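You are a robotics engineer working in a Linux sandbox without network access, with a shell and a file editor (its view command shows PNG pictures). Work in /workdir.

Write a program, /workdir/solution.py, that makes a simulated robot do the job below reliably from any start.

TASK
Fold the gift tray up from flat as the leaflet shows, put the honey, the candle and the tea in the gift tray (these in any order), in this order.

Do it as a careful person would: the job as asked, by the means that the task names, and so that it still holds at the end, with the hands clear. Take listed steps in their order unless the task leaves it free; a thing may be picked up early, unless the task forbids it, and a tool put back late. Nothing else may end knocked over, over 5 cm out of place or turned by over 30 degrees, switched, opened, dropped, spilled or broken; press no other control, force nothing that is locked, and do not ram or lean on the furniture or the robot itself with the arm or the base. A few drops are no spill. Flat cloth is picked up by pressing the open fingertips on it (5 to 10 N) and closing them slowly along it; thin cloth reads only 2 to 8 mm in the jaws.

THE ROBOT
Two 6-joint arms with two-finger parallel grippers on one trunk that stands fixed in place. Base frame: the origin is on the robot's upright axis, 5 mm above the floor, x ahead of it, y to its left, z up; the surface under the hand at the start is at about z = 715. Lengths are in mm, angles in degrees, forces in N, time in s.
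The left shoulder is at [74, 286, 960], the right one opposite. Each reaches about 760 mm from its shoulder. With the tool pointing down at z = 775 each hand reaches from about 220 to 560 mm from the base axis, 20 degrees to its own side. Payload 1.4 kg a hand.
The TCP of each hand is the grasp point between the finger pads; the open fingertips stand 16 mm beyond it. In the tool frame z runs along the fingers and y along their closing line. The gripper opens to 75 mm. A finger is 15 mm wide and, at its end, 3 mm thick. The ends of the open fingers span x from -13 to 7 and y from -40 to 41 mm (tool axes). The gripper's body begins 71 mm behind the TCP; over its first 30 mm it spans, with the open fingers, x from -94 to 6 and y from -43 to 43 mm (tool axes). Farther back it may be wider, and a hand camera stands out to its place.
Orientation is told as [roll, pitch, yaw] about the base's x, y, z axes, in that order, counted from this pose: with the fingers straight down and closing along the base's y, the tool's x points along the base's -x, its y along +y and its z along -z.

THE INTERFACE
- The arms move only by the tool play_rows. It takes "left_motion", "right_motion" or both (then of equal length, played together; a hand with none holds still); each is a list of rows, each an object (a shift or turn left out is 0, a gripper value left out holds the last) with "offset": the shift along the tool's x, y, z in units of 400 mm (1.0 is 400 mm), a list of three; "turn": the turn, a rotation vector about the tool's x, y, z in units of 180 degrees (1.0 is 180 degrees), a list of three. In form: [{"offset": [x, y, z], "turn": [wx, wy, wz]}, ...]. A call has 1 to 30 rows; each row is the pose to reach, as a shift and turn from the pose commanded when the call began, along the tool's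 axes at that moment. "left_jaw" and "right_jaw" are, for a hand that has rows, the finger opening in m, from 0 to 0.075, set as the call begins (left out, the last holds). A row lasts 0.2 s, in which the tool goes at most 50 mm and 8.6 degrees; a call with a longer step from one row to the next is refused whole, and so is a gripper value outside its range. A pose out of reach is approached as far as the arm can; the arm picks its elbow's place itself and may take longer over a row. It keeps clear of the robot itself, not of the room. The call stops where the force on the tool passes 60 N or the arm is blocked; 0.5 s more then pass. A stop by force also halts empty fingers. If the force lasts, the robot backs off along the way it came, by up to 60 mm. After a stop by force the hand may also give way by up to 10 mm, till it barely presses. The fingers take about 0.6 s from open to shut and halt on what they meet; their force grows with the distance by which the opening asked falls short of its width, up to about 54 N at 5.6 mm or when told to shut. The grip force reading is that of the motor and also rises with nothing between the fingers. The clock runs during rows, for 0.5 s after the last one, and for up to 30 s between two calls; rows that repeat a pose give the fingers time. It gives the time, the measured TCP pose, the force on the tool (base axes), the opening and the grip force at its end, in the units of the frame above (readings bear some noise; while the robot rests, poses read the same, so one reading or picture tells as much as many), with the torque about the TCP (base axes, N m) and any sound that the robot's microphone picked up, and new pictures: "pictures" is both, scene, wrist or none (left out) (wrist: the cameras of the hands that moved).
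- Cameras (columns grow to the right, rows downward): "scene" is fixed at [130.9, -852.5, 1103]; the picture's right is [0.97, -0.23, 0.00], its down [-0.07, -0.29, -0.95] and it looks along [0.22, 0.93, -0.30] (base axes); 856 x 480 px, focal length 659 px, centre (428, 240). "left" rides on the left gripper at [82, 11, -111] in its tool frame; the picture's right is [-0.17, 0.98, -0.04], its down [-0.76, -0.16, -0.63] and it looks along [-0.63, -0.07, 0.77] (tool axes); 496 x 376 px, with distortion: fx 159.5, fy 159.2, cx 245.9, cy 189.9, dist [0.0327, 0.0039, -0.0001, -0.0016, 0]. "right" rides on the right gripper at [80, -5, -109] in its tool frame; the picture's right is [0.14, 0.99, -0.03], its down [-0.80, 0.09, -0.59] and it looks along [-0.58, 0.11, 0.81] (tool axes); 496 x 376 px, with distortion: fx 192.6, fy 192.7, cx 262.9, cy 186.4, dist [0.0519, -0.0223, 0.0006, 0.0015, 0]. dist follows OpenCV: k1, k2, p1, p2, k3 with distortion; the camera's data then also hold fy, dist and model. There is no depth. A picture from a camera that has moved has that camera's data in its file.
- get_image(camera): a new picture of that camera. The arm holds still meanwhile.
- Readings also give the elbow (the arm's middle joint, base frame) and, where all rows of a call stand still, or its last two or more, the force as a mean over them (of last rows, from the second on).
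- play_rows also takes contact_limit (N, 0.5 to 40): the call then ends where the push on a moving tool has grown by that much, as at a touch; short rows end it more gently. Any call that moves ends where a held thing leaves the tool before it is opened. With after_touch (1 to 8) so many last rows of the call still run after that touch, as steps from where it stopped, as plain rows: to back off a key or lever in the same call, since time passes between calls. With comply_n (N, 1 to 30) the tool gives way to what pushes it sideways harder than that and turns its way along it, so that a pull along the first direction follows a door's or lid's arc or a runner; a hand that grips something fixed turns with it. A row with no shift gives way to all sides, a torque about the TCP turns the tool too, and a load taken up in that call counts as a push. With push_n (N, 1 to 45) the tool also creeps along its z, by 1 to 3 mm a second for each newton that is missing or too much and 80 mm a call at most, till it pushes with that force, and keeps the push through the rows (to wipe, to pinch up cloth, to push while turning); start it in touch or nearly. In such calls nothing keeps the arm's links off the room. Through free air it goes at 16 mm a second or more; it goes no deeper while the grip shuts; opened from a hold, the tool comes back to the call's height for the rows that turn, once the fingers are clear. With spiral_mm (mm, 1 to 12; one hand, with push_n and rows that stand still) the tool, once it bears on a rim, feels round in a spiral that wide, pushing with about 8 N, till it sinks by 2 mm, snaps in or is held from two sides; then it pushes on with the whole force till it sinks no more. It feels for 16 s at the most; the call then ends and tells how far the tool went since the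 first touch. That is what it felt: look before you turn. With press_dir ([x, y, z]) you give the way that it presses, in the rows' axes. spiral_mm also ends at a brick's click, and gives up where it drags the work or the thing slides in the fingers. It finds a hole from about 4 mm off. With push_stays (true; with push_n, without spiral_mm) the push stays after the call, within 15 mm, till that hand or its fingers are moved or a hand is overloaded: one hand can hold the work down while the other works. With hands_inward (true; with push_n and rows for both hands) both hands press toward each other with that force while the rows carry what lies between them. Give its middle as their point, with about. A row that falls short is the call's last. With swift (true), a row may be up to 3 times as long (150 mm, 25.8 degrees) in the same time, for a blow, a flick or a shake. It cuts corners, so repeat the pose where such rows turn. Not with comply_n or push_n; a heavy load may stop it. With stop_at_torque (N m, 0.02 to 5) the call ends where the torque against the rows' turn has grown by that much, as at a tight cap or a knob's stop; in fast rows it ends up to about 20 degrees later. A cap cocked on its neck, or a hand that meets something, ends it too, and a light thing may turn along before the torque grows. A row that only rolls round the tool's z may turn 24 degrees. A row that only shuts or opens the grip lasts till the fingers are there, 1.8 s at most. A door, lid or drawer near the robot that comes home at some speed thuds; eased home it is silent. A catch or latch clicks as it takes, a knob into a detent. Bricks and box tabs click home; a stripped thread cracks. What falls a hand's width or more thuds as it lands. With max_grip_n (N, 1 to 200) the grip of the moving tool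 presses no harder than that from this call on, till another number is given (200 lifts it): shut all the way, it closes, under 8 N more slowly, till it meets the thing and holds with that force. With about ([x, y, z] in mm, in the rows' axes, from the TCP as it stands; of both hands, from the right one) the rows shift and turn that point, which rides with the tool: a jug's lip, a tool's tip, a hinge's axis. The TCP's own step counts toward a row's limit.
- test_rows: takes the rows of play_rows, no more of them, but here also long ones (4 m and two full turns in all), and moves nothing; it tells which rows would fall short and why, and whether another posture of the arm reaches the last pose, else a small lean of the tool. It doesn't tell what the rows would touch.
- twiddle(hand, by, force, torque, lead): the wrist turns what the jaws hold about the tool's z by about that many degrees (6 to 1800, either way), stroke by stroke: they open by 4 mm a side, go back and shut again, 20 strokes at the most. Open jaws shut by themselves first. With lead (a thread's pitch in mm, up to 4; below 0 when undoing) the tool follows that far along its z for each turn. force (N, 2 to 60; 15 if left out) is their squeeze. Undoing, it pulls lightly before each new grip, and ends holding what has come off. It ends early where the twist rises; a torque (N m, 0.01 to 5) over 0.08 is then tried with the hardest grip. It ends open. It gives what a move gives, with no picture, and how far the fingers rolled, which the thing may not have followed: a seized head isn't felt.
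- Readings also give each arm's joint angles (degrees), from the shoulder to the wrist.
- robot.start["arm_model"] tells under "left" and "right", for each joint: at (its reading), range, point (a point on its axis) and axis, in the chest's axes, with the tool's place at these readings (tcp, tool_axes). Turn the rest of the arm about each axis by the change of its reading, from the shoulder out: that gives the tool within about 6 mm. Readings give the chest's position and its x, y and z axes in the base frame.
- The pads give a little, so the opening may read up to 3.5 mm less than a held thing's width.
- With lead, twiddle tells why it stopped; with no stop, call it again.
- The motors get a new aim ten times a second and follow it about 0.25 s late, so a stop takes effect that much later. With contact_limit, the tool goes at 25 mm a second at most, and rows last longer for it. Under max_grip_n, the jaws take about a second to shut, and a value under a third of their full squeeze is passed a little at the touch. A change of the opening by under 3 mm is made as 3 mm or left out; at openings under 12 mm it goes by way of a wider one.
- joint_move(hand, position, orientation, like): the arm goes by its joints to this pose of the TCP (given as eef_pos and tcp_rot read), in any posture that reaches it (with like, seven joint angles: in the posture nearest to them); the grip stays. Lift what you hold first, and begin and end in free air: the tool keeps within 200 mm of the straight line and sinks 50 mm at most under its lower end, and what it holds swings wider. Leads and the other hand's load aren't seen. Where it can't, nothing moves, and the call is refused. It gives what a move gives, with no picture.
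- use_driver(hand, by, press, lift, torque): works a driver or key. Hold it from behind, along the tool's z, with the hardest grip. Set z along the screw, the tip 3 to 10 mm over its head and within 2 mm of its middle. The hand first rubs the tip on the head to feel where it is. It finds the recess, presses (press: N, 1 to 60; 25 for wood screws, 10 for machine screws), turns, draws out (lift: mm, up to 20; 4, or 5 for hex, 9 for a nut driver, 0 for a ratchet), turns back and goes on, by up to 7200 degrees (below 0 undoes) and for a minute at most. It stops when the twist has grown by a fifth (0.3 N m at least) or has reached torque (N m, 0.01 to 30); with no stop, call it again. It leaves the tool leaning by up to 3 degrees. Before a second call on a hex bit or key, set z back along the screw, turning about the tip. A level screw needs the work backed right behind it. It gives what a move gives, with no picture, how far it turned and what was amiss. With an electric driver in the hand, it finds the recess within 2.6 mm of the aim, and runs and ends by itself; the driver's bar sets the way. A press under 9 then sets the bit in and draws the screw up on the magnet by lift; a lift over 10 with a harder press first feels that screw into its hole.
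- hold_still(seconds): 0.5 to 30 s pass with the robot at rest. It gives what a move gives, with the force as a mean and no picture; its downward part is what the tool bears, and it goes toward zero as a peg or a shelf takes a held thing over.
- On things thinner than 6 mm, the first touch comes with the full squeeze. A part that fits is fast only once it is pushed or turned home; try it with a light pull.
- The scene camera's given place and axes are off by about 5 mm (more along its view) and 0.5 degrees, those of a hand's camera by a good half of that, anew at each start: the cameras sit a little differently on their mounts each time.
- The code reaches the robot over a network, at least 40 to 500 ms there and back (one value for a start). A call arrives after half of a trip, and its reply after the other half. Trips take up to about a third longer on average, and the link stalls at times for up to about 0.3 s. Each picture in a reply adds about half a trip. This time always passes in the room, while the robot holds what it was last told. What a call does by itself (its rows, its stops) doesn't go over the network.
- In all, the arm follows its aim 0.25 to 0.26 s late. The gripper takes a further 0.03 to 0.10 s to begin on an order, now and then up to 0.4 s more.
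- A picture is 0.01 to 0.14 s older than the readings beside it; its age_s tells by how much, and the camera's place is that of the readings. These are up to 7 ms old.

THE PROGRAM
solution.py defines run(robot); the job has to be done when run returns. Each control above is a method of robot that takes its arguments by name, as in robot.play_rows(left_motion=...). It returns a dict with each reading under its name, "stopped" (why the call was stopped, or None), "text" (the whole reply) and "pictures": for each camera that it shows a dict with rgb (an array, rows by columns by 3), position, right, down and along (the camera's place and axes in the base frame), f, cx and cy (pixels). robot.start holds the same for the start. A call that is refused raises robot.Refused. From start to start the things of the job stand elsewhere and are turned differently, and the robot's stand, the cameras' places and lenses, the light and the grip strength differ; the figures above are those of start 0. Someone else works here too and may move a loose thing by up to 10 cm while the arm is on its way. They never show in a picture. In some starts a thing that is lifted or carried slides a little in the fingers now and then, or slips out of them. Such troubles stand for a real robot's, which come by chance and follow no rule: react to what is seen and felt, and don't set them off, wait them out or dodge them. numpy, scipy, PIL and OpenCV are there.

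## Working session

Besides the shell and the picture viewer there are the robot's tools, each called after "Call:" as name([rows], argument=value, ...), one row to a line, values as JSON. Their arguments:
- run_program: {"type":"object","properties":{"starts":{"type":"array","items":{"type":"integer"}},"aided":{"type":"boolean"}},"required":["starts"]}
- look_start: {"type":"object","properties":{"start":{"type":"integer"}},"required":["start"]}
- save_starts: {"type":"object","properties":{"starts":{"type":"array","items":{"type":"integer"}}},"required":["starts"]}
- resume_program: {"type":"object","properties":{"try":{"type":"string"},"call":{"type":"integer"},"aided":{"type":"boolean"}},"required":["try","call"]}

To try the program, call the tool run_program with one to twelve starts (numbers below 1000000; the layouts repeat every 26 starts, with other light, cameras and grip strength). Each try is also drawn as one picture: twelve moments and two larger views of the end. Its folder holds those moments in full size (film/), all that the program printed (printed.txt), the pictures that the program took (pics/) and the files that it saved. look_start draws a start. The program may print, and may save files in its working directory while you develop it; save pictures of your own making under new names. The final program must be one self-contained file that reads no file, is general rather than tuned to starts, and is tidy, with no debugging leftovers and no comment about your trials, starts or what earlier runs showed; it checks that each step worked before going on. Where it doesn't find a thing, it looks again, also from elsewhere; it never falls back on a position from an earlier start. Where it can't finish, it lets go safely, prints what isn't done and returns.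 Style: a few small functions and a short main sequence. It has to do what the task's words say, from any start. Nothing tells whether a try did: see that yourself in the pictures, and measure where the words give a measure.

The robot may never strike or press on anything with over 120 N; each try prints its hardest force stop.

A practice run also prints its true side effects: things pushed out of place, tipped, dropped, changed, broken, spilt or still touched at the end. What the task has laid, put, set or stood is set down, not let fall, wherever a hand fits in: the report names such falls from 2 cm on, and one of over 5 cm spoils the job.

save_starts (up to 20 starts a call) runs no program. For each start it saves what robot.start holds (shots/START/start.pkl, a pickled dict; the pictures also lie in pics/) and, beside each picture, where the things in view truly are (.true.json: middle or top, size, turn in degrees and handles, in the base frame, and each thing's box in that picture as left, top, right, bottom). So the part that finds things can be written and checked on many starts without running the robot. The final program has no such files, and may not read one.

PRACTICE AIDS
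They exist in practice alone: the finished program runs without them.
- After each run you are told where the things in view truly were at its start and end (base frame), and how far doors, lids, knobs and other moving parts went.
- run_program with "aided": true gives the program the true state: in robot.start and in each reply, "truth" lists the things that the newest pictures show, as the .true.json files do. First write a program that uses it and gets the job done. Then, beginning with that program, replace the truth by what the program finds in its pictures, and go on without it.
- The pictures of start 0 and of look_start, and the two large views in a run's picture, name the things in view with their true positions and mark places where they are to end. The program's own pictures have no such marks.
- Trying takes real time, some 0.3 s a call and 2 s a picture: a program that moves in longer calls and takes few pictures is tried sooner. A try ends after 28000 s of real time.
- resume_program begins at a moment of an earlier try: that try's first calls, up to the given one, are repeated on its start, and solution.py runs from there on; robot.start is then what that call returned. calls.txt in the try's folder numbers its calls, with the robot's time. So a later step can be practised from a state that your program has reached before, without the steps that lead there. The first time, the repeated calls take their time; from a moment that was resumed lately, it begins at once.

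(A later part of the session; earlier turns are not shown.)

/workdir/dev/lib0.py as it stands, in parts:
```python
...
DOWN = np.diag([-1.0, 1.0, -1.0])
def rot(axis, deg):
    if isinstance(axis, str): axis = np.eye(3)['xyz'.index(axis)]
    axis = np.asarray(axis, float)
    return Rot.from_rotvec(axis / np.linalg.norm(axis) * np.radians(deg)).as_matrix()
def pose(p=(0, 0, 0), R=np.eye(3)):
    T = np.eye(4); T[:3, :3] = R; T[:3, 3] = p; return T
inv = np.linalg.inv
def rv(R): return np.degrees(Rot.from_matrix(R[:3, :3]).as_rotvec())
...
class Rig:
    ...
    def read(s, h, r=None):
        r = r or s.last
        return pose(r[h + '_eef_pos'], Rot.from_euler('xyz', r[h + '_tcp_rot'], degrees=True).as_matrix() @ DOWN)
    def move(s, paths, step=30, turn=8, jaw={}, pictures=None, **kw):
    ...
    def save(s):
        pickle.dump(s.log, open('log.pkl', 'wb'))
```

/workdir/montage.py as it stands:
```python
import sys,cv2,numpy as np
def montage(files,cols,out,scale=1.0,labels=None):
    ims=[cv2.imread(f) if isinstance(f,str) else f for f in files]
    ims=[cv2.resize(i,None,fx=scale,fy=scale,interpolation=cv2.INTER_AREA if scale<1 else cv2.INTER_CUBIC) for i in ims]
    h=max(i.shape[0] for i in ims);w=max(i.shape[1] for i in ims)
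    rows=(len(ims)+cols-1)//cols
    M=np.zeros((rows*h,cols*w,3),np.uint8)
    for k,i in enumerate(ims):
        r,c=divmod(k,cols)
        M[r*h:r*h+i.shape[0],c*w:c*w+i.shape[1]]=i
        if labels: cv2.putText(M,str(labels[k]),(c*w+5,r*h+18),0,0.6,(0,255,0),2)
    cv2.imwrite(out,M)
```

```bash
cd /workdir; cat >> dev/lib0.py <<'E'
J6 = [0, 1, 3, 4, 5, 6]
class Model:
    def __init__(s, start, h):
        m = start['arm_model'][h]; c = np.array([0, 0, 960.0])
        s.q0 = np.array(m['at'])[J6]; s.pt = np.array(m['point'])[J6] + c; s.ax = np.array(m['axis'])[J6]
        s.ax /= np.linalg.norm(s.ax, axis=1)[:, None]
        s.lim = np.array(m['range'])[J6]
        s.T0 = pose(m['tcp'] + c, Rot.from_matrix(np.array(m['tool_axes']).T).as_matrix())
    def fk(s, q, jac=False):
        T = np.eye(4); A = []; P = []
        for a, p, d in zip(s.ax, s.pt, np.radians(q - s.q0)):
            A.append(T[:3, :3] @ a); P.append(T[:3, :3] @ p + T[:3, 3])
            R = cv2.Rodrigues(a * d)[0]; T = T @ pose(p - R @ p, R)
        T = T @ s.T0
        if not jac: return T
        A = np.array(A); return T, np.vstack([np.cross(A, T[:3, 3] - np.array(P)).T, A.T])
    def ik(s, T, q):
        q = np.array(q, float)
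        for _ in range(50):
            F, J = s.fk(q, True)
            e = np.r_[T[:3, 3] - F[:3, 3], 200 * cv2.Rodrigues(T[:3, :3] @ F[:3, :3].T)[0].ravel()]
            if np.abs(e).max() < 0.01: break
            J[3:] *= 200
            d = np.degrees(np.linalg.solve(J.T @ J + 25 * np.eye(6), J.T @ e))
            q = np.clip(q + d / max(1, np.abs(d).max() / 20), *s.lim.T)
        return q, np.linalg.norm(e)
E
cat > a1.py <<'E'
exec(open('dev/lib0.py').read())
np.set_printoptions(precision=2)
L=pickle.load(open('runs/003_start2/log.pkl','rb'))
m=Model(L[0],'left'); qp=m.q0
for r in L[1:]:
    if 'time' not in r: continue
    q=np.array(r['left_joint angles'])[J6]; M=Rig.read(None,'left',r); F=m.fk(q)
    qc,_=m.ik(r['cmd']['left'],q); qm,_=m.ik(M,q)
    print(F[:3,3]-M[:3,3],'dq',qm-qp,'lag',qc-qm); qp=qm
E
python3 a1.py
```

```text
[-0.07  0.01 -0.04] dq [ 0.07  0.04 -0.05  0.03 -0.03  0.03] lag [-0.05 -0.    0.    0.   -0.   -0.05]
[-0.09 -0.09 -0.15] dq [ -7.08  35.95 -50.14  12.8    0.37  -6.19] lag [-0.21  0.32  0.3   1.05  0.34 -0.4 ]
[-0.35 -0.08 -0.24] dq [ 0.04  0.61 10.56 -8.44 -0.11 -0.06] lag [-0.24 -0.6   1.71 -2.16  0.45 -0.34]
[ 0.1   0.06 -0.24] dq [-5.23 -7.53 16.16 -7.59  0.13 -4.45] lag [ 0.06 -1.52  0.92 -1.48  0.31 -0.82]
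[ 0.24 -0.1  -0.13] dq [  3.52 -10.11  17.44  -7.2   -0.05   1.91] lag [ 0.29 -1.   -0.02 -1.19  0.36  1.02]
[0.57 0.02 0.35] dq [  5.1    4.9  -11.24   2.53  -0.11   4.92] lag [ 0.3   1.37 -1.19  1.42  0.47  1.21]
[-0.18 -0.16  0.18] dq [ 0.12  4.52  3.01 -6.19  0.03  0.63] lag [ 0.18  0.65  0.94 -1.33  0.44  0.58]
[ 0.04  0.02 -0.04] dq [ 0.04  2.81  2.   -4.67  0.01  0.14] lag [ 0.14  0.86  0.79 -1.53  0.43  0.44]
[0.19 0.13 0.28] dq [ 0.03  0.26  0.07 -1.39  0.01  0.02] lag [ 0.11  1.15  0.94 -0.91  0.43  0.41]
[-0.15  0.05 -0.12] dq [ 0.06  0.61  0.07 -0.67 -0.   -0.04] lag [ 0.05  0.99  1.04 -0.86  0.43  0.45]
[ 0.29  0.87 -0.31] dq [ 0.02  0.3   0.15 -0.59 -0.01  0.02] lag [ 0.03  1.15  1.04 -0.87  0.44  0.43]
[-0.01  0.01  0.2 ] dq [-0.01  0.56 -0.05 -0.51 -0.   -0.01] lag [ 0.05  1.06  1.22 -0.96  0.44  0.45]
[ 0.28  0.33 -0.17] dq [-0.07  0.3   0.4  -0.77 -0.07  0.03] lag [ 0.12  1.24  0.94 -0.79  0.51  0.42]
[ 0.65 -0.1   0.08] dq [ 0.02  0.47  0.12 -0.52  0.08  0.02] lag [ 0.1   1.25  0.92 -0.85  0.43  0.4 ]
[-0.26 -0.12 -0.2 ] dq [-0.01  0.58  0.16 -0.66 -0.07 -0.01] lag [ 0.11  1.16  0.85 -0.76  0.5   0.41]
[-0.23  0.13 -0.09] dq [ 0.05  0.51  0.1  -0.54  0.08  0.05] lag [ 0.06  1.15  0.82 -0.79  0.42  0.36]
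[-0.26 -0.05 -0.39] dq [-0.02  0.06  0.   -0.35 -0.02 -0.03] lag [ 0.08  1.59  0.87 -1.01  0.44  0.38]
[-0.06 -0.02 -0.09] dq [ 0.03  0.02  0.04 -0.06  0.    0.03] lag [ 0.05  2.09  0.87 -1.5   0.44  0.36]
[-0.06 -0.12  0.31] dq [-0.01  0.03  0.04 -0.07 -0.   -0.01] lag [ 0.06  2.58  0.87 -1.98  0.44  0.37]
[ 0.08 -0.15 -0.14] dq [-0.02  0.09 -0.09  0.07 -0.07 -0.01] lag [ 0.08  3.01  0.96 -2.59  0.51  0.38]
[-0.16 -0.12  0.21] dq [ 0.01 -0.09  0.05 -0.04  0.07  0.01] lag [ 0.07  2.18  0.88 -1.6   0.44  0.38]
[-0.16  0.05 -0.29] dq [ 0.01 -0.05 -0.04  0.09  0.    0.01] lag [ 0.06  1.46  0.85 -0.85  0.44  0.37]
[0.14 0.2  0.06] dq [-0.05  0.06 -0.2   0.28  0.01 -0.05] lag [ 0.11  0.65  0.96 -0.28  0.43  0.42]
[ 0.11  0.16 -0.24] dq [-0.03 -0.15  0.2   0.02 -0.07 -0.03] lag [0.14 0.06 0.62 0.56 0.5  0.45]
[ 0.37 -0.1   0.01] dq [ 0.02 -0.09  0.04  0.11  0.08  0.02] lag [ 0.12 -0.57  0.41  1.33  0.43  0.42]
[0.17 0.09 0.09] dq [-0.02  0.05 -0.17  1.4  -0.06 -0.02] lag [ 0.14 -1.32  0.39  0.83  0.49  0.44]
[ 0.01 -0.22  0.26] dq [ 0.07 -0.32  0.08  1.23  0.06  0.06] lag [ 0.07 -1.68  0.08  0.51  0.43  0.38]
[ 0.25 -0.03  0.35] dq [-0.04 -0.43 -0.11  1.1   0.04 -0.05] lag [ 0.11 -1.91 -0.08  0.34  0.4   0.43]
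[ 0.35 -0.15  0.37] dq [-0.14 -0.33  0.08  0.05 -0.08 -0.03] lag [ 0.05 -1.86  0.37  0.04  0.48  0.27]
[ 0.32  0.39 -0.29] dq [-0.03 -0.31  0.05  0.05  0.06 -0.03] lag [-0.11 -1.82  0.86 -0.27  0.42  0.1 ]
[ 0.21  0.27 -0.31] dq [-0.04 -0.32  0.44 -0.04 -0.07 -0.05] lag [-0.26 -1.77  0.94 -0.47  0.48 -0.04]
[0.02 0.08 0.24] dq [-0.   -0.23  0.5  -0.06  0.08 -0.01] lag [-0.45 -1.81  0.96 -0.66  0.4  -0.23]
[0.1  0.04 0.29] dq [-0.3  -0.21  0.44 -0.22 -0.    0.  ] lag [-0.34 -1.87  1.03 -0.68  0.4  -0.43]
[-0.03 -0.1   0.13] dq [-0.15 -0.24  0.53 -0.22 -0.06 -0.15] lag [-0.39 -1.9   1.01 -0.7   0.46 -0.48]
[0.31 0.12 0.05] dq [-0.02  0.02  0.03  0.01  0.08 -0.02] lag [-0.18 -1.66  0.47 -0.47  0.39 -0.26]
[0.4  0.49 0.12] dq [ 0.04 -0.05  0.09 -0.04 -0.    0.04] lag [-0.02 -1.34 -0.14 -0.18  0.39 -0.11]
[0.27 0.18 0.13] dq [ 0.06  0.07 -0.22  0.15  0.   -0.04] lag [ 0.11 -1.14 -0.44 -0.08  0.39  0.13]
[0.58 0.25 0.11] dq [ 0.13  0.   -0.7   0.13 -0.04  0.03] lag [ 0.18 -0.87 -0.26  0.04  0.42  0.29]
[ 0.19 -0.03  0.28] dq [ 0.03 -0.1   0.01 -0.06 -0.01  0.03] lag [ 0.34 -0.5  -0.8   0.35  0.43  0.45]
[ 0.12 -0.34  0.26] dq [ 0.06  0.08 -0.63  0.27 -0.02 -0.04] lag [ 0.47 -0.29 -0.71  0.33  0.45  0.68]
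[-0.04 -0.08  0.27] dq [ 0.1  -0.02 -0.58  0.31 -0.02  0.21] lag [ 0.56  0.01 -0.67  0.28  0.47  0.66]
[-0.47 -0.26  0.37] dq [ 0.3   0.01 -0.43  0.19  0.06  0.3 ] lag [ 0.45  0.28 -0.79  0.35  0.42  0.55]
[ 0.37 -0.07  0.28] dq [-0.04 -0.04 -0.12  0.02 -0.01 -0.04] lag [ 0.12 -0.25  0.42 -0.19  0.42  0.21]
[ 0.05  0.15 -0.19] dq [ 0.    2.36  0.84 -4.48 -0.07  0.1 ] lag [ 0.11  3.47  0.76 -2.98  0.49  0.11]
[ 0.05  0.15 -0.19] dq [0. 0. 0. 0. 0. 0.] lag [0. 0. 0. 0. 0. 0.]
[ 0.1   0.16 -0.28] dq [ 0.01 -4.58 -1.16  7.58  0.1  -0.09] lag [ 0.11 -1.05 -1.12  1.58  0.39  0.21]
```

```bash
cd /workdir; cat > dev/vis0.py <<'E'
class View:
    def __init__(s, p):
        s.rgb = np.asarray(p['rgb']); s.f = np.array([p['f'], p.get('fy', p['f'])]); s.c = np.array([p['cx'], p['cy']])
        s.dist = np.array(p.get('dist', np.zeros(5)), float)
        s.T = pose(p['position'], Rot.from_matrix(np.array([p['right'], p['down'], p['along']]).T).as_matrix())
        s.K = np.array([[s.f[0], 0, s.c[0]], [0, s.f[1], s.c[1]], [0, 0, 1]])
    def px(s, P):
        z = np.maximum(P[..., 2], 1e-3); x = P[..., 0] / z; y = P[..., 1] / z
        r2 = x * x + y * y; k1, k2, p1, p2, k3 = s.dist
        q = np.minimum(r2, 4.0)
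        g = 1 + q * (k1 + q * (k2 + q * k3))
        return np.stack([x * g + 2 * p1 * x * y + p2 * (r2 + 2 * x * x), y * g + p1 * (r2 + 2 * y * y) + 2 * p2 * x * y], -1) * s.f + s.c - 0.5
    def rays(s, uv):
        n = cv2.undistortPointsIter(np.asarray(uv, float).reshape(-1, 1, 2) + 0.5, s.K, s.dist, None, None, (3, 30, 1e-6)).reshape(-1, 2)
        return np.c_[n, np.ones(len(n))]
def tf(T, P): return np.asarray(P, float) @ T[:3, :3].T + T[:3, 3]
def rectify(v, T, k=2.0, X=140, Y=240, z=3):
    y, x = np.meshgrid(np.arange(Y, -Y, -1 / k), np.arange(X, -X, -1 / k))
    uv = v.px(tf(T, np.stack([x, y, 0 * x + z], -1))).astype(np.float32)
    return cv2.remap(v.rgb[..., ::-1].copy(), uv[..., 0], uv[..., 1], cv2.INTER_CUBIC)
E
cat > tr.py <<'E'
import json
def truth(i):
    T={}
    for c in ['scene','left','right']:
        for t in json.load(open(f'shots/{i}/pics/000_{c}.true.json'))['things']: T[t['name'].replace('gift tray ','')]=t
    return T
def traypose(T):
    t=T['gift tray']; yaw=(t['yaw']+180)%180-90
    if 'left wall top' in T and 'right wall top' in T:
        u=np.array(T['left inner wall']['centre'])-T['right inner wall']['centre']+T['left wall top']['pivot']-T['right wall top']['pivot']; yaw=(np.degrees(np.arctan2(u[1],u[0])))%180-90
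    return pose(np.array(t['centre'])-[0,0,1.5],rot('z',yaw))
E
cat > a2.py <<'E'
for f in ['dev/lib0.py','dev/vis0.py','tr.py']: exec(open(f).read())
from montage import montage
ims=[]
for i,c in [(20,'scene'),(2,'left')]:
    d=pickle.load(open(f'shots/{i}/start.pkl','rb')); v=View(d['pictures'][c])
    ims.append(rectify(v,inv(v.T)@traypose(truth(i)),3))
montage(ims,1,'m1.png')
E
python3 a2.py
```

```text
(no output)
```

View /workdir/m1.png

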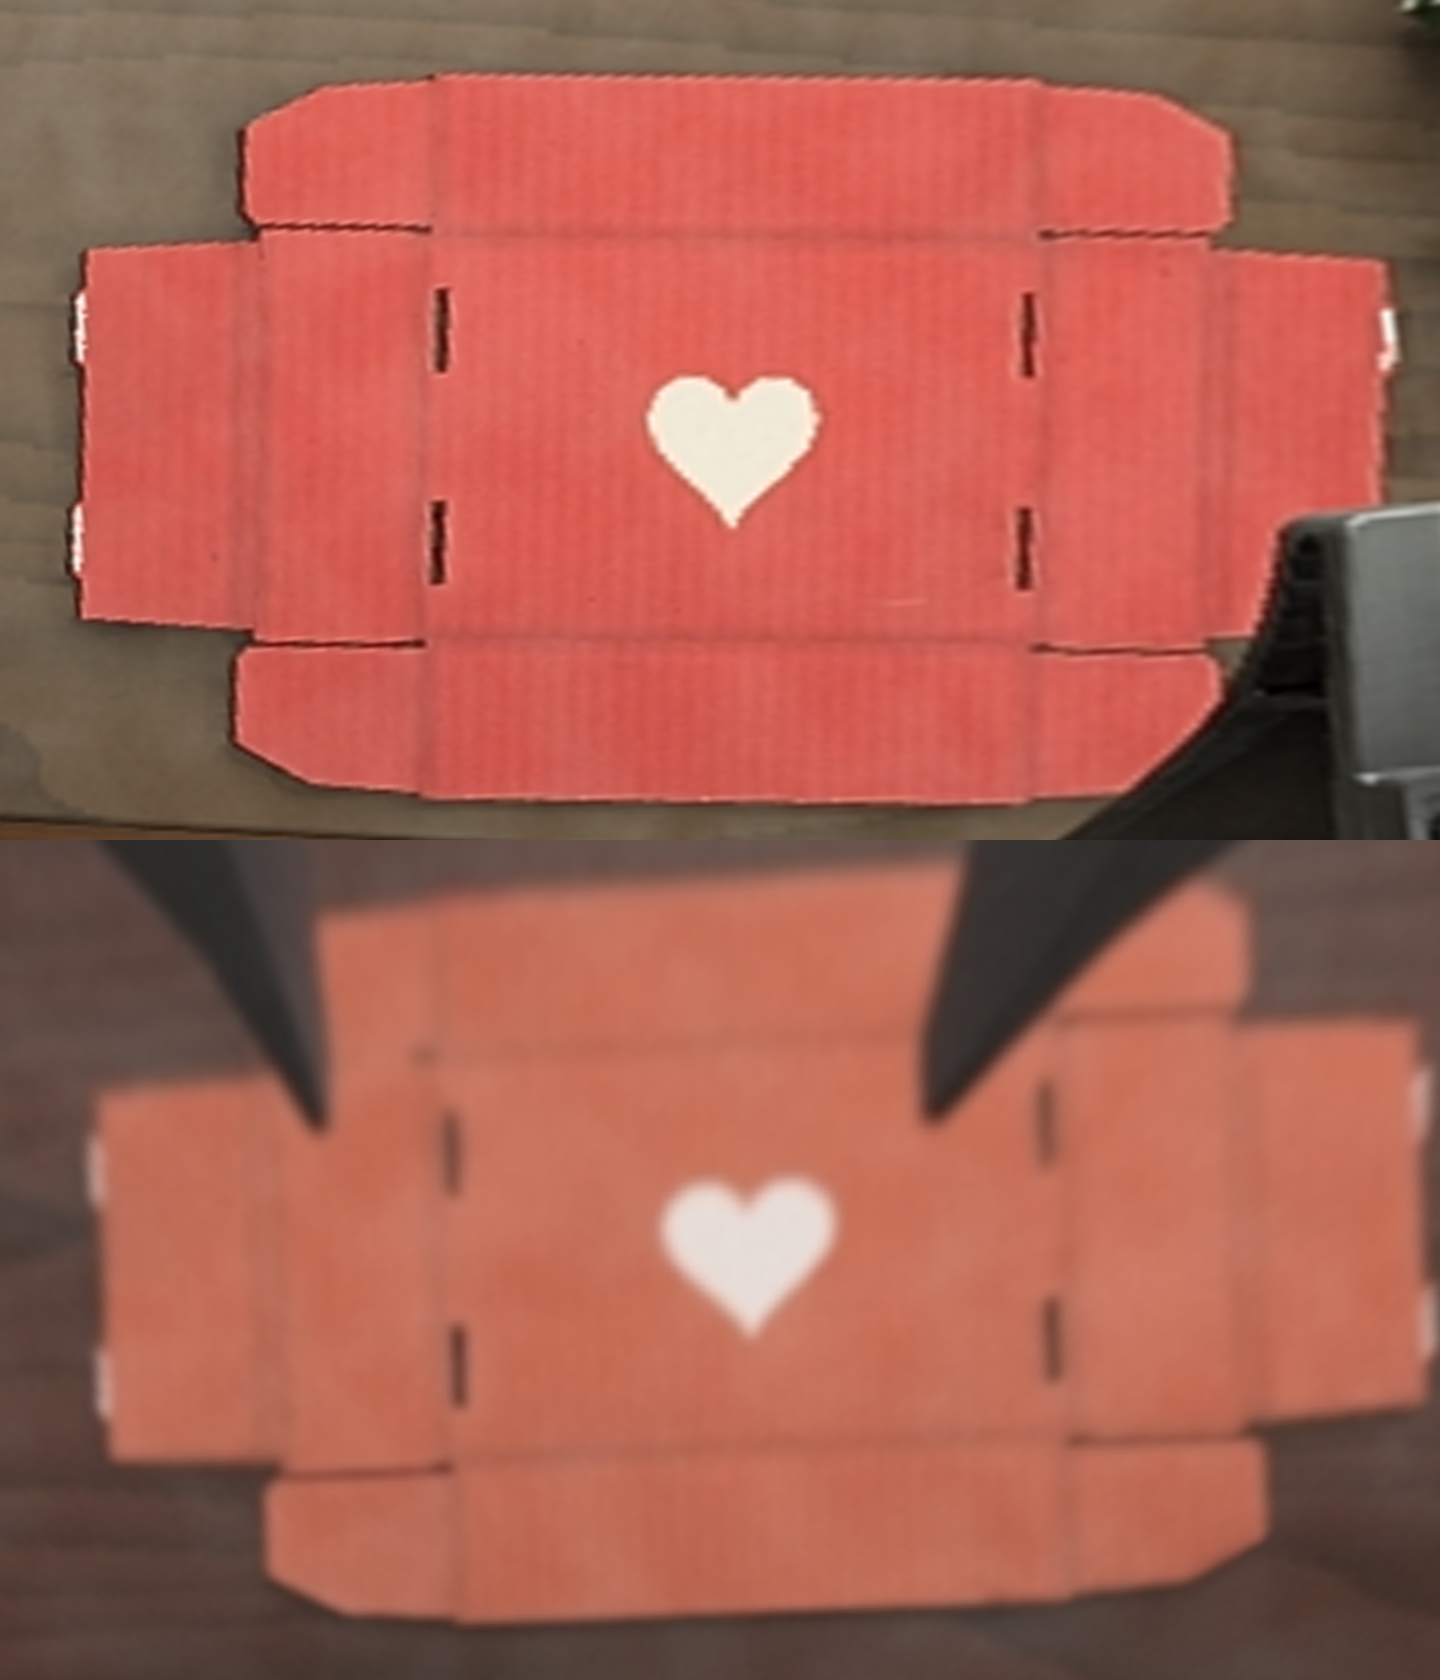

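```bash
cd /workdir; cat >> dev/vis0.py <<'E'
from scipy.ndimage import map_coordinates
from scipy.optimize import least_squares
def se3(x): return pose(x[:3], cv2.Rodrigues(np.radians(np.asarray(x[3:6], float)))[0])
EDGES = [((120, 0), (120, 98)), ((118.5, 102), (115, 136)), ((114, 140), (103, 162)), ((100, 163.7), (76, 163.7)),
         ((63.7, 168), (61.6, 212)), ((58, 215.4), (51, 215.4)), ((19, 215.4), (0, 215.4))]
def outline(step=5):
    P = []; N = []; I = []
    for k, (a, b) in enumerate(EDGES):
        a, b = np.array(a, float), np.array(b, float); L = np.linalg.norm(b - a); n = int(np.ceil(L / step)); d = (b - a) / L
        for s in (np.arange(n) + 0.5) / n:
            for m in ([1, 1], [1, -1], [-1, 1], [-1, -1]):
                P.append([*(a + (b - a) * s) * m, 3]); N.append([*np.array([d[1], -d[0]]) * m, 0]); I.append(k + s)
    return np.array(P), np.array(N), np.array(I)
def edges(v, T, P, N, reach):
    im = v.rgb.astype(np.float32); red = im[..., 0] - im[..., 1]
    P = P.copy(); eye = inv(T)[:3, 3]
    P[((eye - P) * N).sum(1) > 0, 2] = 2.0
    uv = v.px(tf(T, P)); t = v.px(tf(T, P + np.cross([0, 0, 1], N))) - uv; o = v.px(tf(T, P + N)) - uv
    n = t[:, ::-1] * [1, -1]; n /= np.linalg.norm(n, axis=1)[:, None] + 1e-9; n *= np.sign((n * o).sum(1))[:, None]
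    s = np.arange(-reach - 2, reach + 2.01, 0.25)
    S = uv[:, None] + n[:, None] * s[None, :, None]
    prof = map_coordinates(cv2.GaussianBlur(red, (0, 0), 0.8), [S[..., 1], S[..., 0]], order=1, cval=np.nan)
    g = np.nan_to_num(prof[:, 4:-12] - prof[:, 12:-4]); k = g.argmax(1); gm = g.max(1)
    w = np.clip(g - 0.6 * gm[:, None], 0, None) * (np.abs(np.arange(g.shape[1]) - k[:, None]) < 10)
    off = (w * s[8:-8]).sum(1) / (w.sum(1) + 1e-9)
    ok = (gm > 0.4 * np.percentile(gm, 90)) & np.isfinite(prof).all(1) & (tf(T, P)[:, 2] > 20)
    return P, uv + n * off[:, None], n, ok
def fit_flat(v, T, reaches=(20, 12, 6, 3, 3)):
    P0, N, I = outline()
    for reach in reaches:
        P, uv, n, ok = edges(v, T, P0, N, reach)
        f = lambda x: ((v.px(tf(T @ se3(x), P[ok])) - uv[ok]) * n[ok]).sum(1)
        r = least_squares(lambda x: np.r_[f(x), x * [.02, .02, .02, .1, .1, .1]], np.zeros(6), loss='cauchy', f_scale=reach / 6)
        T = T @ se3(r.x)
    res = f(np.zeros(6))
    scale = ((v.px(tf(T, P + N)) - v.px(tf(T, P))) * n).sum(1)[ok]
    return T, res, I[ok], -res / scale
E
cat > a2.py <<'E'
for f in ['dev/lib0.py','dev/vis0.py','tr.py']: exec(open(f).read())
from montage import montage
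ims=[];II=[];DD=[]
for i in range(26):
    d=pickle.load(open(f'shots/{i}/start.pkl','rb')); W=traypose(truth(i))
    for c in ['left','right','scene']:
        v=View(d['pictures'][c]); T,res,I,D=fit_flat(v,inv(v.T)@W)
        n=(np.abs(res)<0.7).sum()
        if n<170: continue
        C=W@inv(T)
        if c=='scene': print(i,c[0],n,'%.2f'%np.median(np.abs(res)),C[:3,3]-v.T[:3,3],rv(C@inv(v.T)),end=' | ')
        else:
            M=Rig.read(None,c,d); Tt=C@inv(v.T)@M
            print(i,c[0],n,'%.2f'%np.median(np.abs(res)),Tt[:3,3]-M[:3,3],rv(Tt@inv(M)),end=' | ')
        II+=list(I);DD+=list(D)
        ims.append(rectify(v,T,3))
    print()
II=np.array(II);DD=np.array(DD)
for k in range(7):
    print(k,[round(float(np.median(DD[(II>=k+a)&(II<k+a+.5)])),2) for a in (0,.5)])
cv2.imwrite('m1.png',np.median(np.array(ims),0))
E
python3 a2.py
```

```text
0 l 178 0.10 [ 3.5  4.5 -3.1] [ 1.   0.7 -1.3] | Traceback (most recent call last):
  File "/workdir/a2.py", line 5, in <module>
    d=pickle.load(open(f'shots/{i}/start.pkl','rb')); W=traypose(truth(i))
                                                        ~~~~~~~~^^^^^^^^^^
  File "<string>", line 10, in traypose
KeyError: 'left inner wall'
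```

View /workdir/m1.png

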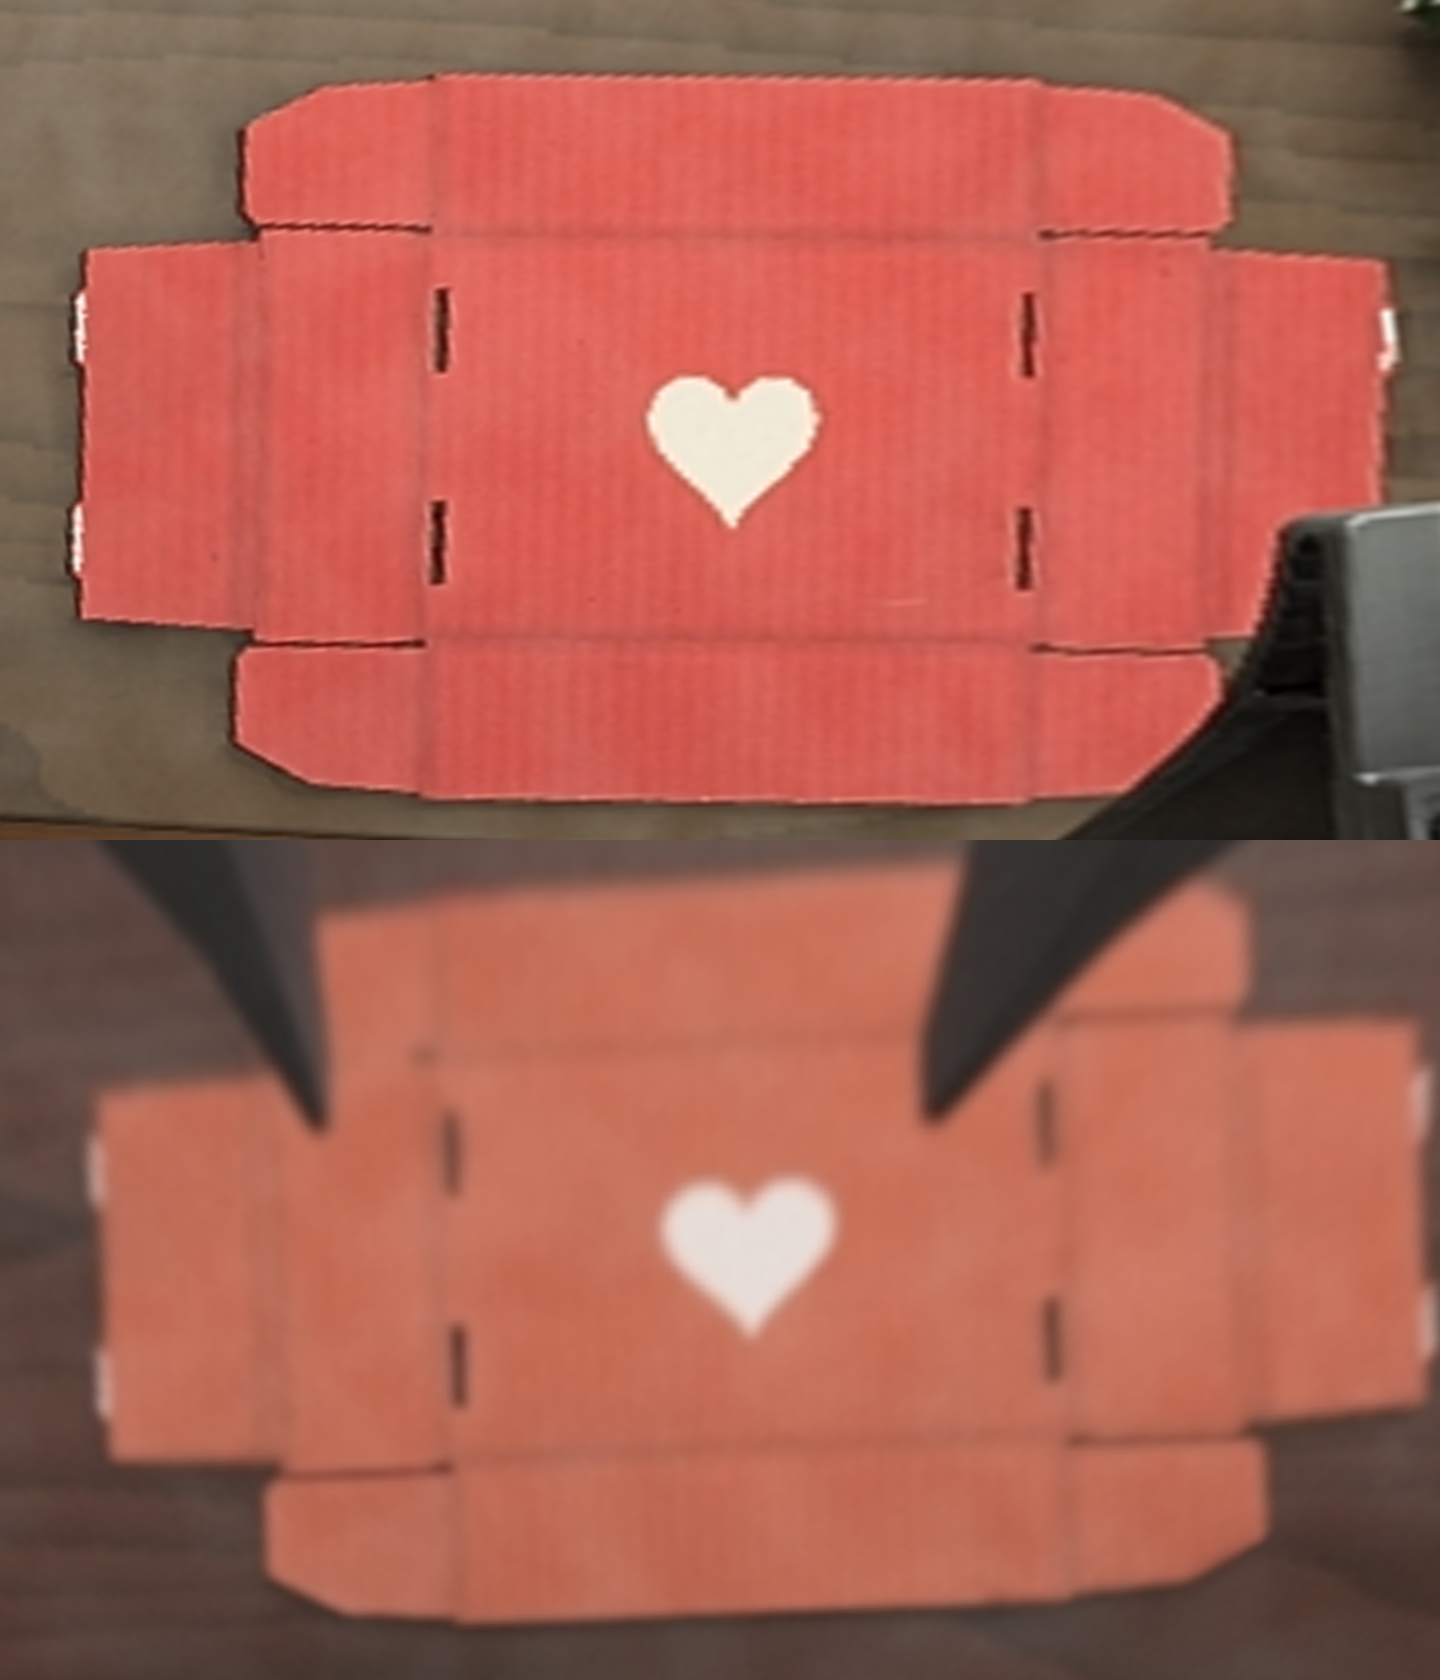

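```bash
cd /workdir; python3 - <<'E'
s=open('tr.py').read()
s=s[:s.index('def traypose')]+'''def traypose(T):
    t=T['gift tray']; yaw=(t['yaw']+180)%180-90
    u=np.zeros(3)
    for n in ['inner wall','wall top','outer wall','front ear','back ear']:
        if 'left '+n in T and 'right '+n in T and abs(T['left '+n]['now'])<1:
            for k in ('centre','pivot'): u+=np.array(T['left '+n][k])-T['right '+n][k]
    if u.any():
        y=(np.degrees(np.arctan2(u[1],u[0])))%180-90
        if abs(y-yaw)<0.8: yaw=y
    return pose(np.array(t['centre'])-[0,0,1.5],rot('z',yaw))
'''
open('tr.py','w').write(s)
E
sed -i 's/n<170/n<150/; s/rectify(v,T,3)/rectify(v,T,2.5)/' a2.py; python3 a2.py
```

```text
0 l 178 0.10 [ 3.4  4.5 -3.1] [ 1.   0.7 -1.3] | 
1 l 197 0.10 [ 1.7  1.3 -3.9] [ 0.7  0.6 -2. ] | 1 s 185 0.07 [ 9.  -5.7  1. ] [-0.   0.7  0. ] | 
2 l 185 0.07 [ 1.7  6.  -2. ] [ 1.5  0.4 -2.1] | 2 r 201 0.09 [-0.6  0.3  2.7] [ 1.1 -1.9 -0.5] | 
3 l 199 0.11 [-0.9  2.6  1.2] [3.3 0.1 0.7] | 3 r 190 0.08 [ 2.9 -2.3  0.4] [-1.6 -0.7 -1.8] | 3 s 181 0.05 [1.9 5.3 1.1] [ 0.2 -0.3  0.6] | 
4 l 200 0.10 [ 3.3  1.2 -0.3] [ 0.3 -0.9  1.7] | 4 r 182 0.09 [ 3.  -6.3 -2.3] [-0.7  1.9  0.3] | 
5 l 189 0.08 [-2.2 -2.4  6.6] [-3.4 -1.1 -3.6] | 
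6 l 186 0.09 [1.2 5.5 1. ] [-0.5  5.   2.9] | 6 r 175 0.06 [  7.5 -10.7   0.7] [-2.   3.5  0.1] | 6 s 156 0.05 [1.6 5.4 3.2] [-0.4  0.1 -0.2] | 
7 l 180 0.08 [-2.9 -0.9  6.5] [-1.4 -1.5  0.5] | 7 s 208 0.06 [ 0.  -3.8 -1.7] [ 0.5 -0.4 -0.5] | 
8 r 200 0.10 [ 1.7 -3.4  2.9] [-2.4 -0.9  3.2] | 8 s 191 0.06 [  4.9 -11.7   5. ] [-0.1 -0.2 -0.1] | 
9 l 197 0.10 [-4.2  4.7  4.3] [0.1 0.5 1.3] | 9 r 208 0.06 [ 5.2 -7.1 -1. ] [-1.8  1.6 -1. ] | 9 s 204 0.07 [-1.9  9.   8.9] [-0.  -0.2  0. ] | 
10 s 200 0.06 [-0.7 -9.7 10.6] [-0.2  0.2 -0. ] | 
11 l 181 0.08 [ 9.2 20.2 -0.3] [4.  3.9 1.2] | 11 r 194 0.11 [ 5.7  0.4 -3.9] [ 1.6  0.8 -2.9] | 11 s 156 0.06 [ 3.3 -5.3  1.1] [ 0.4 -0.4 -0.2] | 
12 l 184 0.07 [-3.9  5.2  0.1] [0.5 1.9 1.2] | 12 r 194 0.09 [-4.6  2.4  3.8] [-0.2  0.5 -0.3] | 12 s 188 0.08 [-0.9  3.7 -2.6] [ 0.3  0.2 -0. ] | 
13 l 201 0.10 [-0.6  4.   0.6] [ 1.6 -0.3  0.9] | 13 r 151 0.09 [-1.3 -0.1 -1.3] [ 0.9 -1.5  3.5] | 13 s 195 0.06 [-3.8  5.  -1.1] [ 0.1  0.2 -0.2] | 
14 l 194 0.08 [-3.4  3.7 -2.3] [ 1.2  1.8 -0.3] | 14 r 191 0.08 [ 3.8  1.  -2.1] [ 0.8 -1.9 -4.4] | 14 s 165 0.09 [13.6 14.7  8.2] [-0.2  0.1 -0.2] | 
15 l 181 0.07 [ 1.4 -0.3  5. ] [ 3.4 -1.6 -3.7] | 15 s 164 0.09 [ 9.1 -0.7  6.8] [0.  0.6 0. ] | 
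16 l 191 0.07 [ 3.5  7.4 -1.2] [ 2.1  1.3 -1.3] | 16 r 208 0.08 [-7.  -1.3  2.9] [ 1.4 -1.2 -4.6] | 16 s 169 0.05 [ 9.4 -2.8  0.4] [-0.2  0.6 -0.4] | 
17 l 195 0.06 [-4.5  4.9  1.8] [-1.5 -0.5  3.8] | 17 s 208 0.07 [  5.4 -10.2   7.9] [0.3 0.2 0.3] | 
18 l 173 0.09 [0.7 3.5 0.3] [ 3.3 -0.  -3. ] | 18 r 198 0.07 [  0.8  -0.2 -10.1] [ 0.  -0.9  4.4] | 
19 l 182 0.10 [-4.4  1.2  0.9] [-0.3 -0.6 -0.9] | 19 r 170 0.07 [ 6.7 -8.  -2.7] [-2.3  0.6 -0.8] | 19 s 191 0.07 [ 0.8 -2.2 -2.9] [-0.2  0.1 -0.1] | 
20 l 192 0.10 [ 0.4 -6.2 -2.8] [-1.1 -1.6 -0.5] | 20 r 204 0.07 [ 1.6 -1.8 -0.3] [ 0.4 -1.3  2.2] | 20 s 192 0.08 [ 6.9  0.1 -5.2] [-0.1  0.5  0.4] | 
21 l 179 0.08 [-3.7  5.1  0.9] [0.1 2.7 2.6] | 21 r 158 0.06 [-0.1 -4.9  4.8] [0.1 3.  6.1] | 
22 l 183 0.07 [-6.2  1.4 -0.6] [ 1.5 -0.9 -1.6] | 22 s 181 0.07 [ 4.1 -8.6 -1.2] [ 0.1  0.1 -0. ] | 
23 l 169 0.05 [ 3.  10.2 -8. ] [ 3.5 -1.   0.5] | 23 r 195 0.06 [-1.1  0.1 -0.6] [-0.3 -2.4 -2.3] | 23 s 203 0.09 [-2.  -1.6  5.3] [-0.2  0.1 -0.2] | 
24 l 178 0.08 [ 0.2 -0.7  3.8] [ 1.2 -2.3 -3.7] | 24 r 195 0.07 [-3.  -2.9  1.7] [ 0.8  2.4 -4.5] | 24 s 157 0.08 [ 1.7 -3.  -4.2] [-0.2  0.3  0.2] | 
25 l 194 0.07 [ 0.3 -8.9 -4.8] [-0.4 -2.  -2.3] | 25 r 188 0.07 [ 0.1 -4.9  6.7] [-0.8  1.8  0.1] | 25 s 208 0.07 [-1.   2.7  2.1] [-0.7  0.  -0.5] | 
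0 [-0.01, -0.01]
1 [-0.12, 0.3]
2 [0.25, -0.07]
3 [-0.32, -0.33]
4 [0.08, -0.1]
5 [0.12, 0.17]
6 [0.09, 0.03][ WARN:0@11.689] global loadsave.cpp:1063 imwrite_ Unsupported depth image for selected encoder is fallbacked to CV_8U.
```

View /workdir/m1.png

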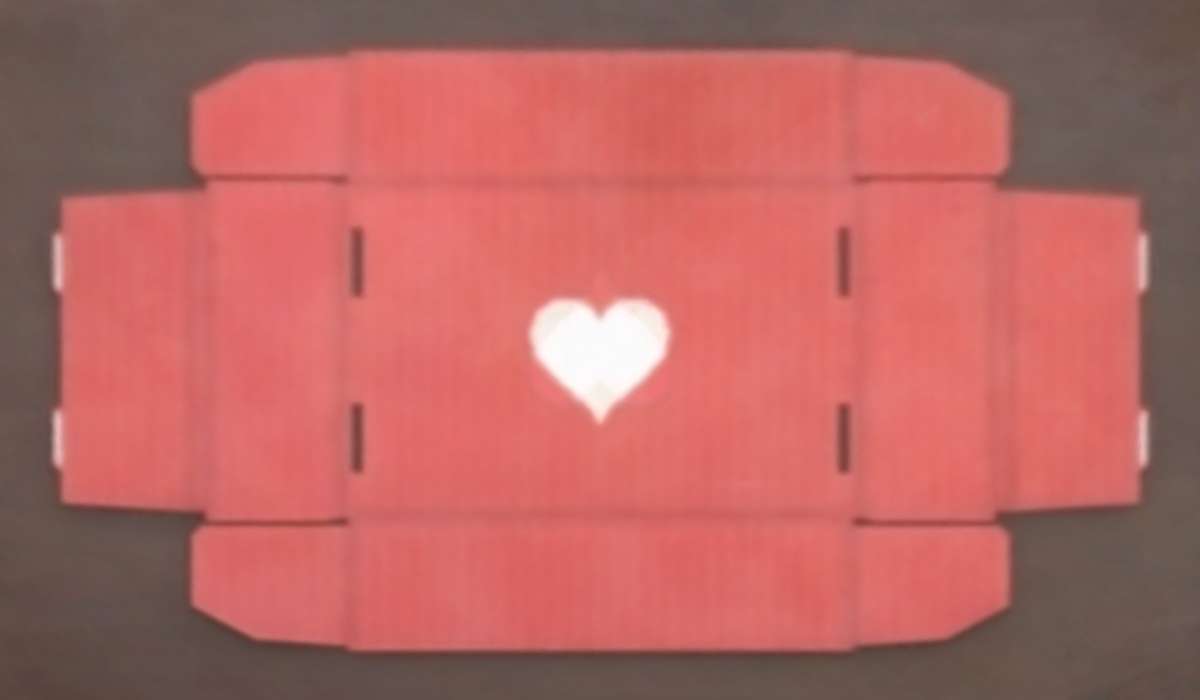

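```bash
cd /workdir; sed -i 's/((118.5, 102), (115, 136)), ((114, 140), (103, 162)), ((100, 163.7), (76, 163.7))/((118.2, 102), (115.4, 136)), ((114.3, 140), (102.8, 162)), ((100, 163.4), (76, 163.4))/' dev/vis0.py
cat > dev/e2.py <<'E'
def run(robot):
    g = Rig(robot); rng=np.random.default_rng(1)
    c=np.array(g.truth['gift tray']['centre'])
    park={h:pose((300,s*380,960),DOWN) for h,s in (('left',1),('right',-1))}
    g.move(park)
    for h,s in (('left',1),('right',-1)):
        m=Model(robot.start,h); n=0
        while n<22:
            z=rng.uniform(40,200) 
            p=c+[rng.uniform(-70,10),rng.uniform(-60,120)*s,z]
            R=rot('x',rng.uniform(-35,10)*s)@rot('y',rng.uniform(-25,10))@rot('z',s*rng.uniform(-130,60))@DOWN
            T=pose(p,R); q,e=m.ik(T,m.q0)
            if e>0.1 or (np.abs(q[:,None]-m.lim)<8).any(): continue
            if min(tf(T,[[100,0,-111],[-120,40,-55],[-120,-40,-55]])[:,2])<c[2]+110: continue
            n+=1
            g.move({h:[T,T,T,T]},pictures='wrist',step=30,turn=8)
        g.move({h:park[h]})
    g.save()
E
cat dev/lib0.py dev/vis0.py dev/e2.py > solution.py
```

```text
(no output)
```

Call:
run_program(starts=[2,11], aided=true)

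```text
start 2: the program ran to its end; ended at 152 s after 47 calls; force stops 0; side effects: none; picture: runs/004_start2/film.png
truly, at the start (base frame, mm): gift tray middle [343.0, -14.0, 728.0], turned -92.0 degrees; honey middle [445.0, 285.0, 755.0], turned 118.0 degrees; gift tray inside top [347.0, -14.0, 729.0], turned -92.0 degrees; candle middle [506.0, -313.0, 760.0], turned -24.0 degrees; tea middle [322.0, -303.0, 766.0], turned -93.0 degrees; gift tray front wall middle [250.0, -11.0, 728.0], turned to 0.0 degrees (shut 90.0, open 0.0); gift tray left front ear middle [255.0, 118.0, 728.0], turned to 0.0 degrees (shut 90.0, open 0.0); gift tray left outer wall middle [347.0, 116.0, 728.0], turned to 0.0 degrees (shut 90.0, open 0.0); gift tray left wall top middle [347.0, 146.0, 728.0], turned to 0.0 degrees (shut 90.0, open 0.0); gift tray left inner wall middle [348.0, 175.0, 728.0], turned to 0.0 degrees (shut 90.0, open 0.0); gift tray right inner wall middle [338.0, -203.0, 728.0], turned to 0.0 degrees (shut 90.0, open 0.0); gift tray right wall top middle [339.0, -174.0, 728.0], turned to 0.0 degrees (shut 90.0, open 0.0); gift tray back wall middle [436.0, -17.0, 728.0], turned to 0.0 degrees (shut 90.0, open 0.0); gift tray left back ear middle [438.0, 113.0, 728.0], turned to 0.0 degrees (shut 90.0, open 0.0); gift tray right outer wall middle [339.0, -144.0, 728.0], turned to 0.0 degrees (shut 90.0, open 0.0); gift tray right front ear middle [248.0, -141.0, 728.0], turned to 0.0 degrees (shut 90.0, open 0.0)
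truly, at the end (base frame, mm): gift tray middle [343.0, -14.0, 728.0], turned -92.0 degrees; honey middle [445.0, 285.0, 755.0], turned 118.0 degrees; gift tray inside top [347.0, -14.0, 729.0], turned -92.0 degrees; candle middle [506.0, -313.0, 760.0], turned -24.0 degrees; tea middle [322.0, -303.0, 766.0], turned -93.0 degrees; gift tray right inner wall middle [338.0, -203.0, 728.0], turned to 0.0 degrees (shut 90.0, open 0.0); gift tray left inner wall middle [348.0, 175.0, 728.0], turned to 0.0 degrees (shut 90.0, open 0.0); gift tray right wall top middle [339.0, -174.0, 728.0], turned to 0.0 degrees (shut 90.0, open 0.0); gift tray left wall top middle [347.0, 146.0, 728.0], turned to 0.0 degrees (shut 90.0, open 0.0); gift tray right outer wall middle [339.0, -144.0, 728.0], turned to 0.0 degrees (shut 90.0, open 0.0); gift tray right front ear middle [248.0, -141.0, 728.0], turned to 0.0 degrees (shut 90.0, open 0.0); gift tray left front ear middle [255.0, 118.0, 728.0], turned to 0.0 degrees (shut 90.0, open 0.0); gift tray left outer wall middle [347.0, 116.0, 728.0], turned to 0.0 degrees (shut 90.0, open 0.0); gift tray right back ear middle [431.0, -146.0, 728.0], turned to 0.0 degrees (shut 90.0, open 0.0); gift tray left back ear middle [438.0, 113.0, 728.0], turned to 0.0 degrees (shut 90.0, open 0.0); gift tray front wall middle [250.0, -11.0, 728.0], turned to 0.0 degrees (shut 90.0, open 0.0)
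truly, parts that move: gift tray front wall turns from 90 (shut) to 0 (open) degrees: 0 at the start, 0 to 0 on the way, 0 at the end; gift tray left front ear turns from 90 (shut) to 0 (open) degrees: 0 at the start, 0 to 0 on the way, 0 at the end; gift tray left outer wall turns from 90 (shut) to 0 (open) degrees: 0 at the start, 0 to 0 on the way, 0 at the end; gift tray left wall top turns from 90 (shut) to 0 (open) degrees: 0 at the start, 0 to 0 on the way, 0 at the end; gift tray left inner wall turns from 90 (shut) to 0 (open) degrees: 0 at the start, 0 to 0 on the way, 0 at the end; gift tray right inner wall turns from 90 (shut) to 0 (open) degrees: 0 at the start, 0 to 0 on the way, 0 at the end; gift tray right wall top turns from 90 (shut) to 0 (open) degrees: 0 at the start, 0 to 0 on the way, 0 at the end; gift tray back wall turns from 90 (shut) to 0 (open) degrees: 0 at the start, 0 to 0 on the way, 0 at the end

start 11: the program ran to its end; ended at 153 s after 47 calls; force stops 0; side effects: none; picture: runs/004_start11/film.png
truly, at the start (base frame, mm): gift tray middle [396.0, -99.0, 726.0], turned 83.0 degrees; honey middle [519.0, 111.0, 752.0], turned -177.0 degrees; gift tray inside top [392.0, -99.0, 727.0], turned 83.0 degrees; candle middle [243.0, -296.0, 762.0], turned -177.0 degrees; tea middle [332.0, -399.0, 760.0], turned 147.0 degrees; gift tray right back ear middle [320.0, 40.0, 726.0], turned to 0.0 degrees (shut 90.0, open 0.0); gift tray back wall middle [303.0, -88.0, 726.0], turned to 0.0 degrees (shut 90.0, open 0.0); gift tray right outer wall middle [411.0, 30.0, 726.0], turned to 0.0 degrees (shut 90.0, open 0.0); gift tray right wall top middle [415.0, 60.0, 726.0], turned to 0.0 degrees (shut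 90.0, open 0.0); gift tray right inner wall middle [418.0, 89.0, 726.0], turned to 0.0 degrees (shut 90.0, open 0.0); gift tray left back ear middle [289.0, -217.0, 726.0], turned to 0.0 degrees (shut 90.0, open 0.0); gift tray left inner wall middle [373.0, -287.0, 726.0], turned to 0.0 degrees (shut 90.0, open 0.0); gift tray left wall top middle [377.0, -258.0, 726.0], turned to 0.0 degrees (shut 90.0, open 0.0); gift tray left outer wall middle [380.0, -228.0, 726.0], turned to 0.0 degrees (shut 90.0, open 0.0); gift tray right front ear middle [502.0, 19.0, 726.0], turned to 0.0 degrees (shut 90.0, open 0.0); gift tray front wall middle [488.0, -110.0, 726.0], turned to 0.0 degrees (shut 90.0, open 0.0)
truly, at the end (base frame, mm): gift tray middle [396.0, -99.0, 726.0], turned 83.0 degrees; honey middle [519.0, 111.0, 752.0], turned -177.0 degrees; gift tray inside top [392.0, -99.0, 727.0], turned 83.0 degrees; candle middle [243.0, -296.0, 762.0], turned -177.0 degrees; tea middle [332.0, -399.0, 760.0], turned 147.0 degrees; gift tray left inner wall middle [373.0, -287.0, 726.0], turned to 0.0 degrees (shut 90.0, open 0.0); gift tray left wall top middle [377.0, -258.0, 726.0], turned to 0.0 degrees (shut 90.0, open 0.0); gift tray left back ear middle [289.0, -217.0, 726.0], turned to 0.0 degrees (shut 90.0, open 0.0); gift tray left outer wall middle [380.0, -228.0, 726.0], turned to 0.0 degrees (shut 90.0, open 0.0); gift tray left front ear middle [472.0, -239.0, 726.0], turned to 0.0 degrees (shut 90.0, open 0.0); gift tray back wall middle [303.0, -88.0, 726.0], turned to 0.0 degrees (shut 90.0, open 0.0); gift tray right inner wall middle [418.0, 89.0, 726.0], turned to 0.0 degrees (shut 90.0, open 0.0); gift tray front wall middle [488.0, -110.0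, 726.0], turned to 0.0 degrees (shut 90.0, open 0.0); gift tray right back ear middle [320.0, 40.0, 726.0], turned to 0.0 degrees (shut 90.0, open 0.0); gift tray right wall top middle [415.0, 60.0, 726.0], turned to 0.0 degrees (shut 90.0, open 0.0); gift tray right outer wall middle [411.0, 30.0, 726.0], turned to 0.0 degrees (shut 90.0, open 0.0)
truly, parts that move: gift tray right back ear turns from 90 (shut) to 0 (open) degrees: 0 at the start, 0 to 0 on the way, 0 at the end; gift tray back wall turns from 90 (shut) to 0 (open) degrees: 0 at the start, 0 to 0 on the way, 0 at the end; gift tray right outer wall turns from 90 (shut) to 0 (open) degrees: 0 at the start, 0 to 0 on the way, 0 at the end; gift tray right wall top turns from 90 (shut) to 0 (open) degrees: 0 at the start, 0 to 0 on the way, 0 at the end; gift tray right inner wall turns from 90 (shut) to 0 (open) degrees: 0 at the start, 0 to 0 on the way, 0 at the end; gift tray left back ear turns from 90 (shut) to 0 (open) degrees: 0 at the start, 0 to 0 on the way, 0 at the end; gift tray left inner wall turns from 90 (shut) to 0 (open) degrees: 0 at the start, 0 to 0 on the way, 0 at the end; gift tray left wall top turns from 90 (shut) to 0 (open) degrees: 0 at the start, 0 to 0 on the way, 0 at the end
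```

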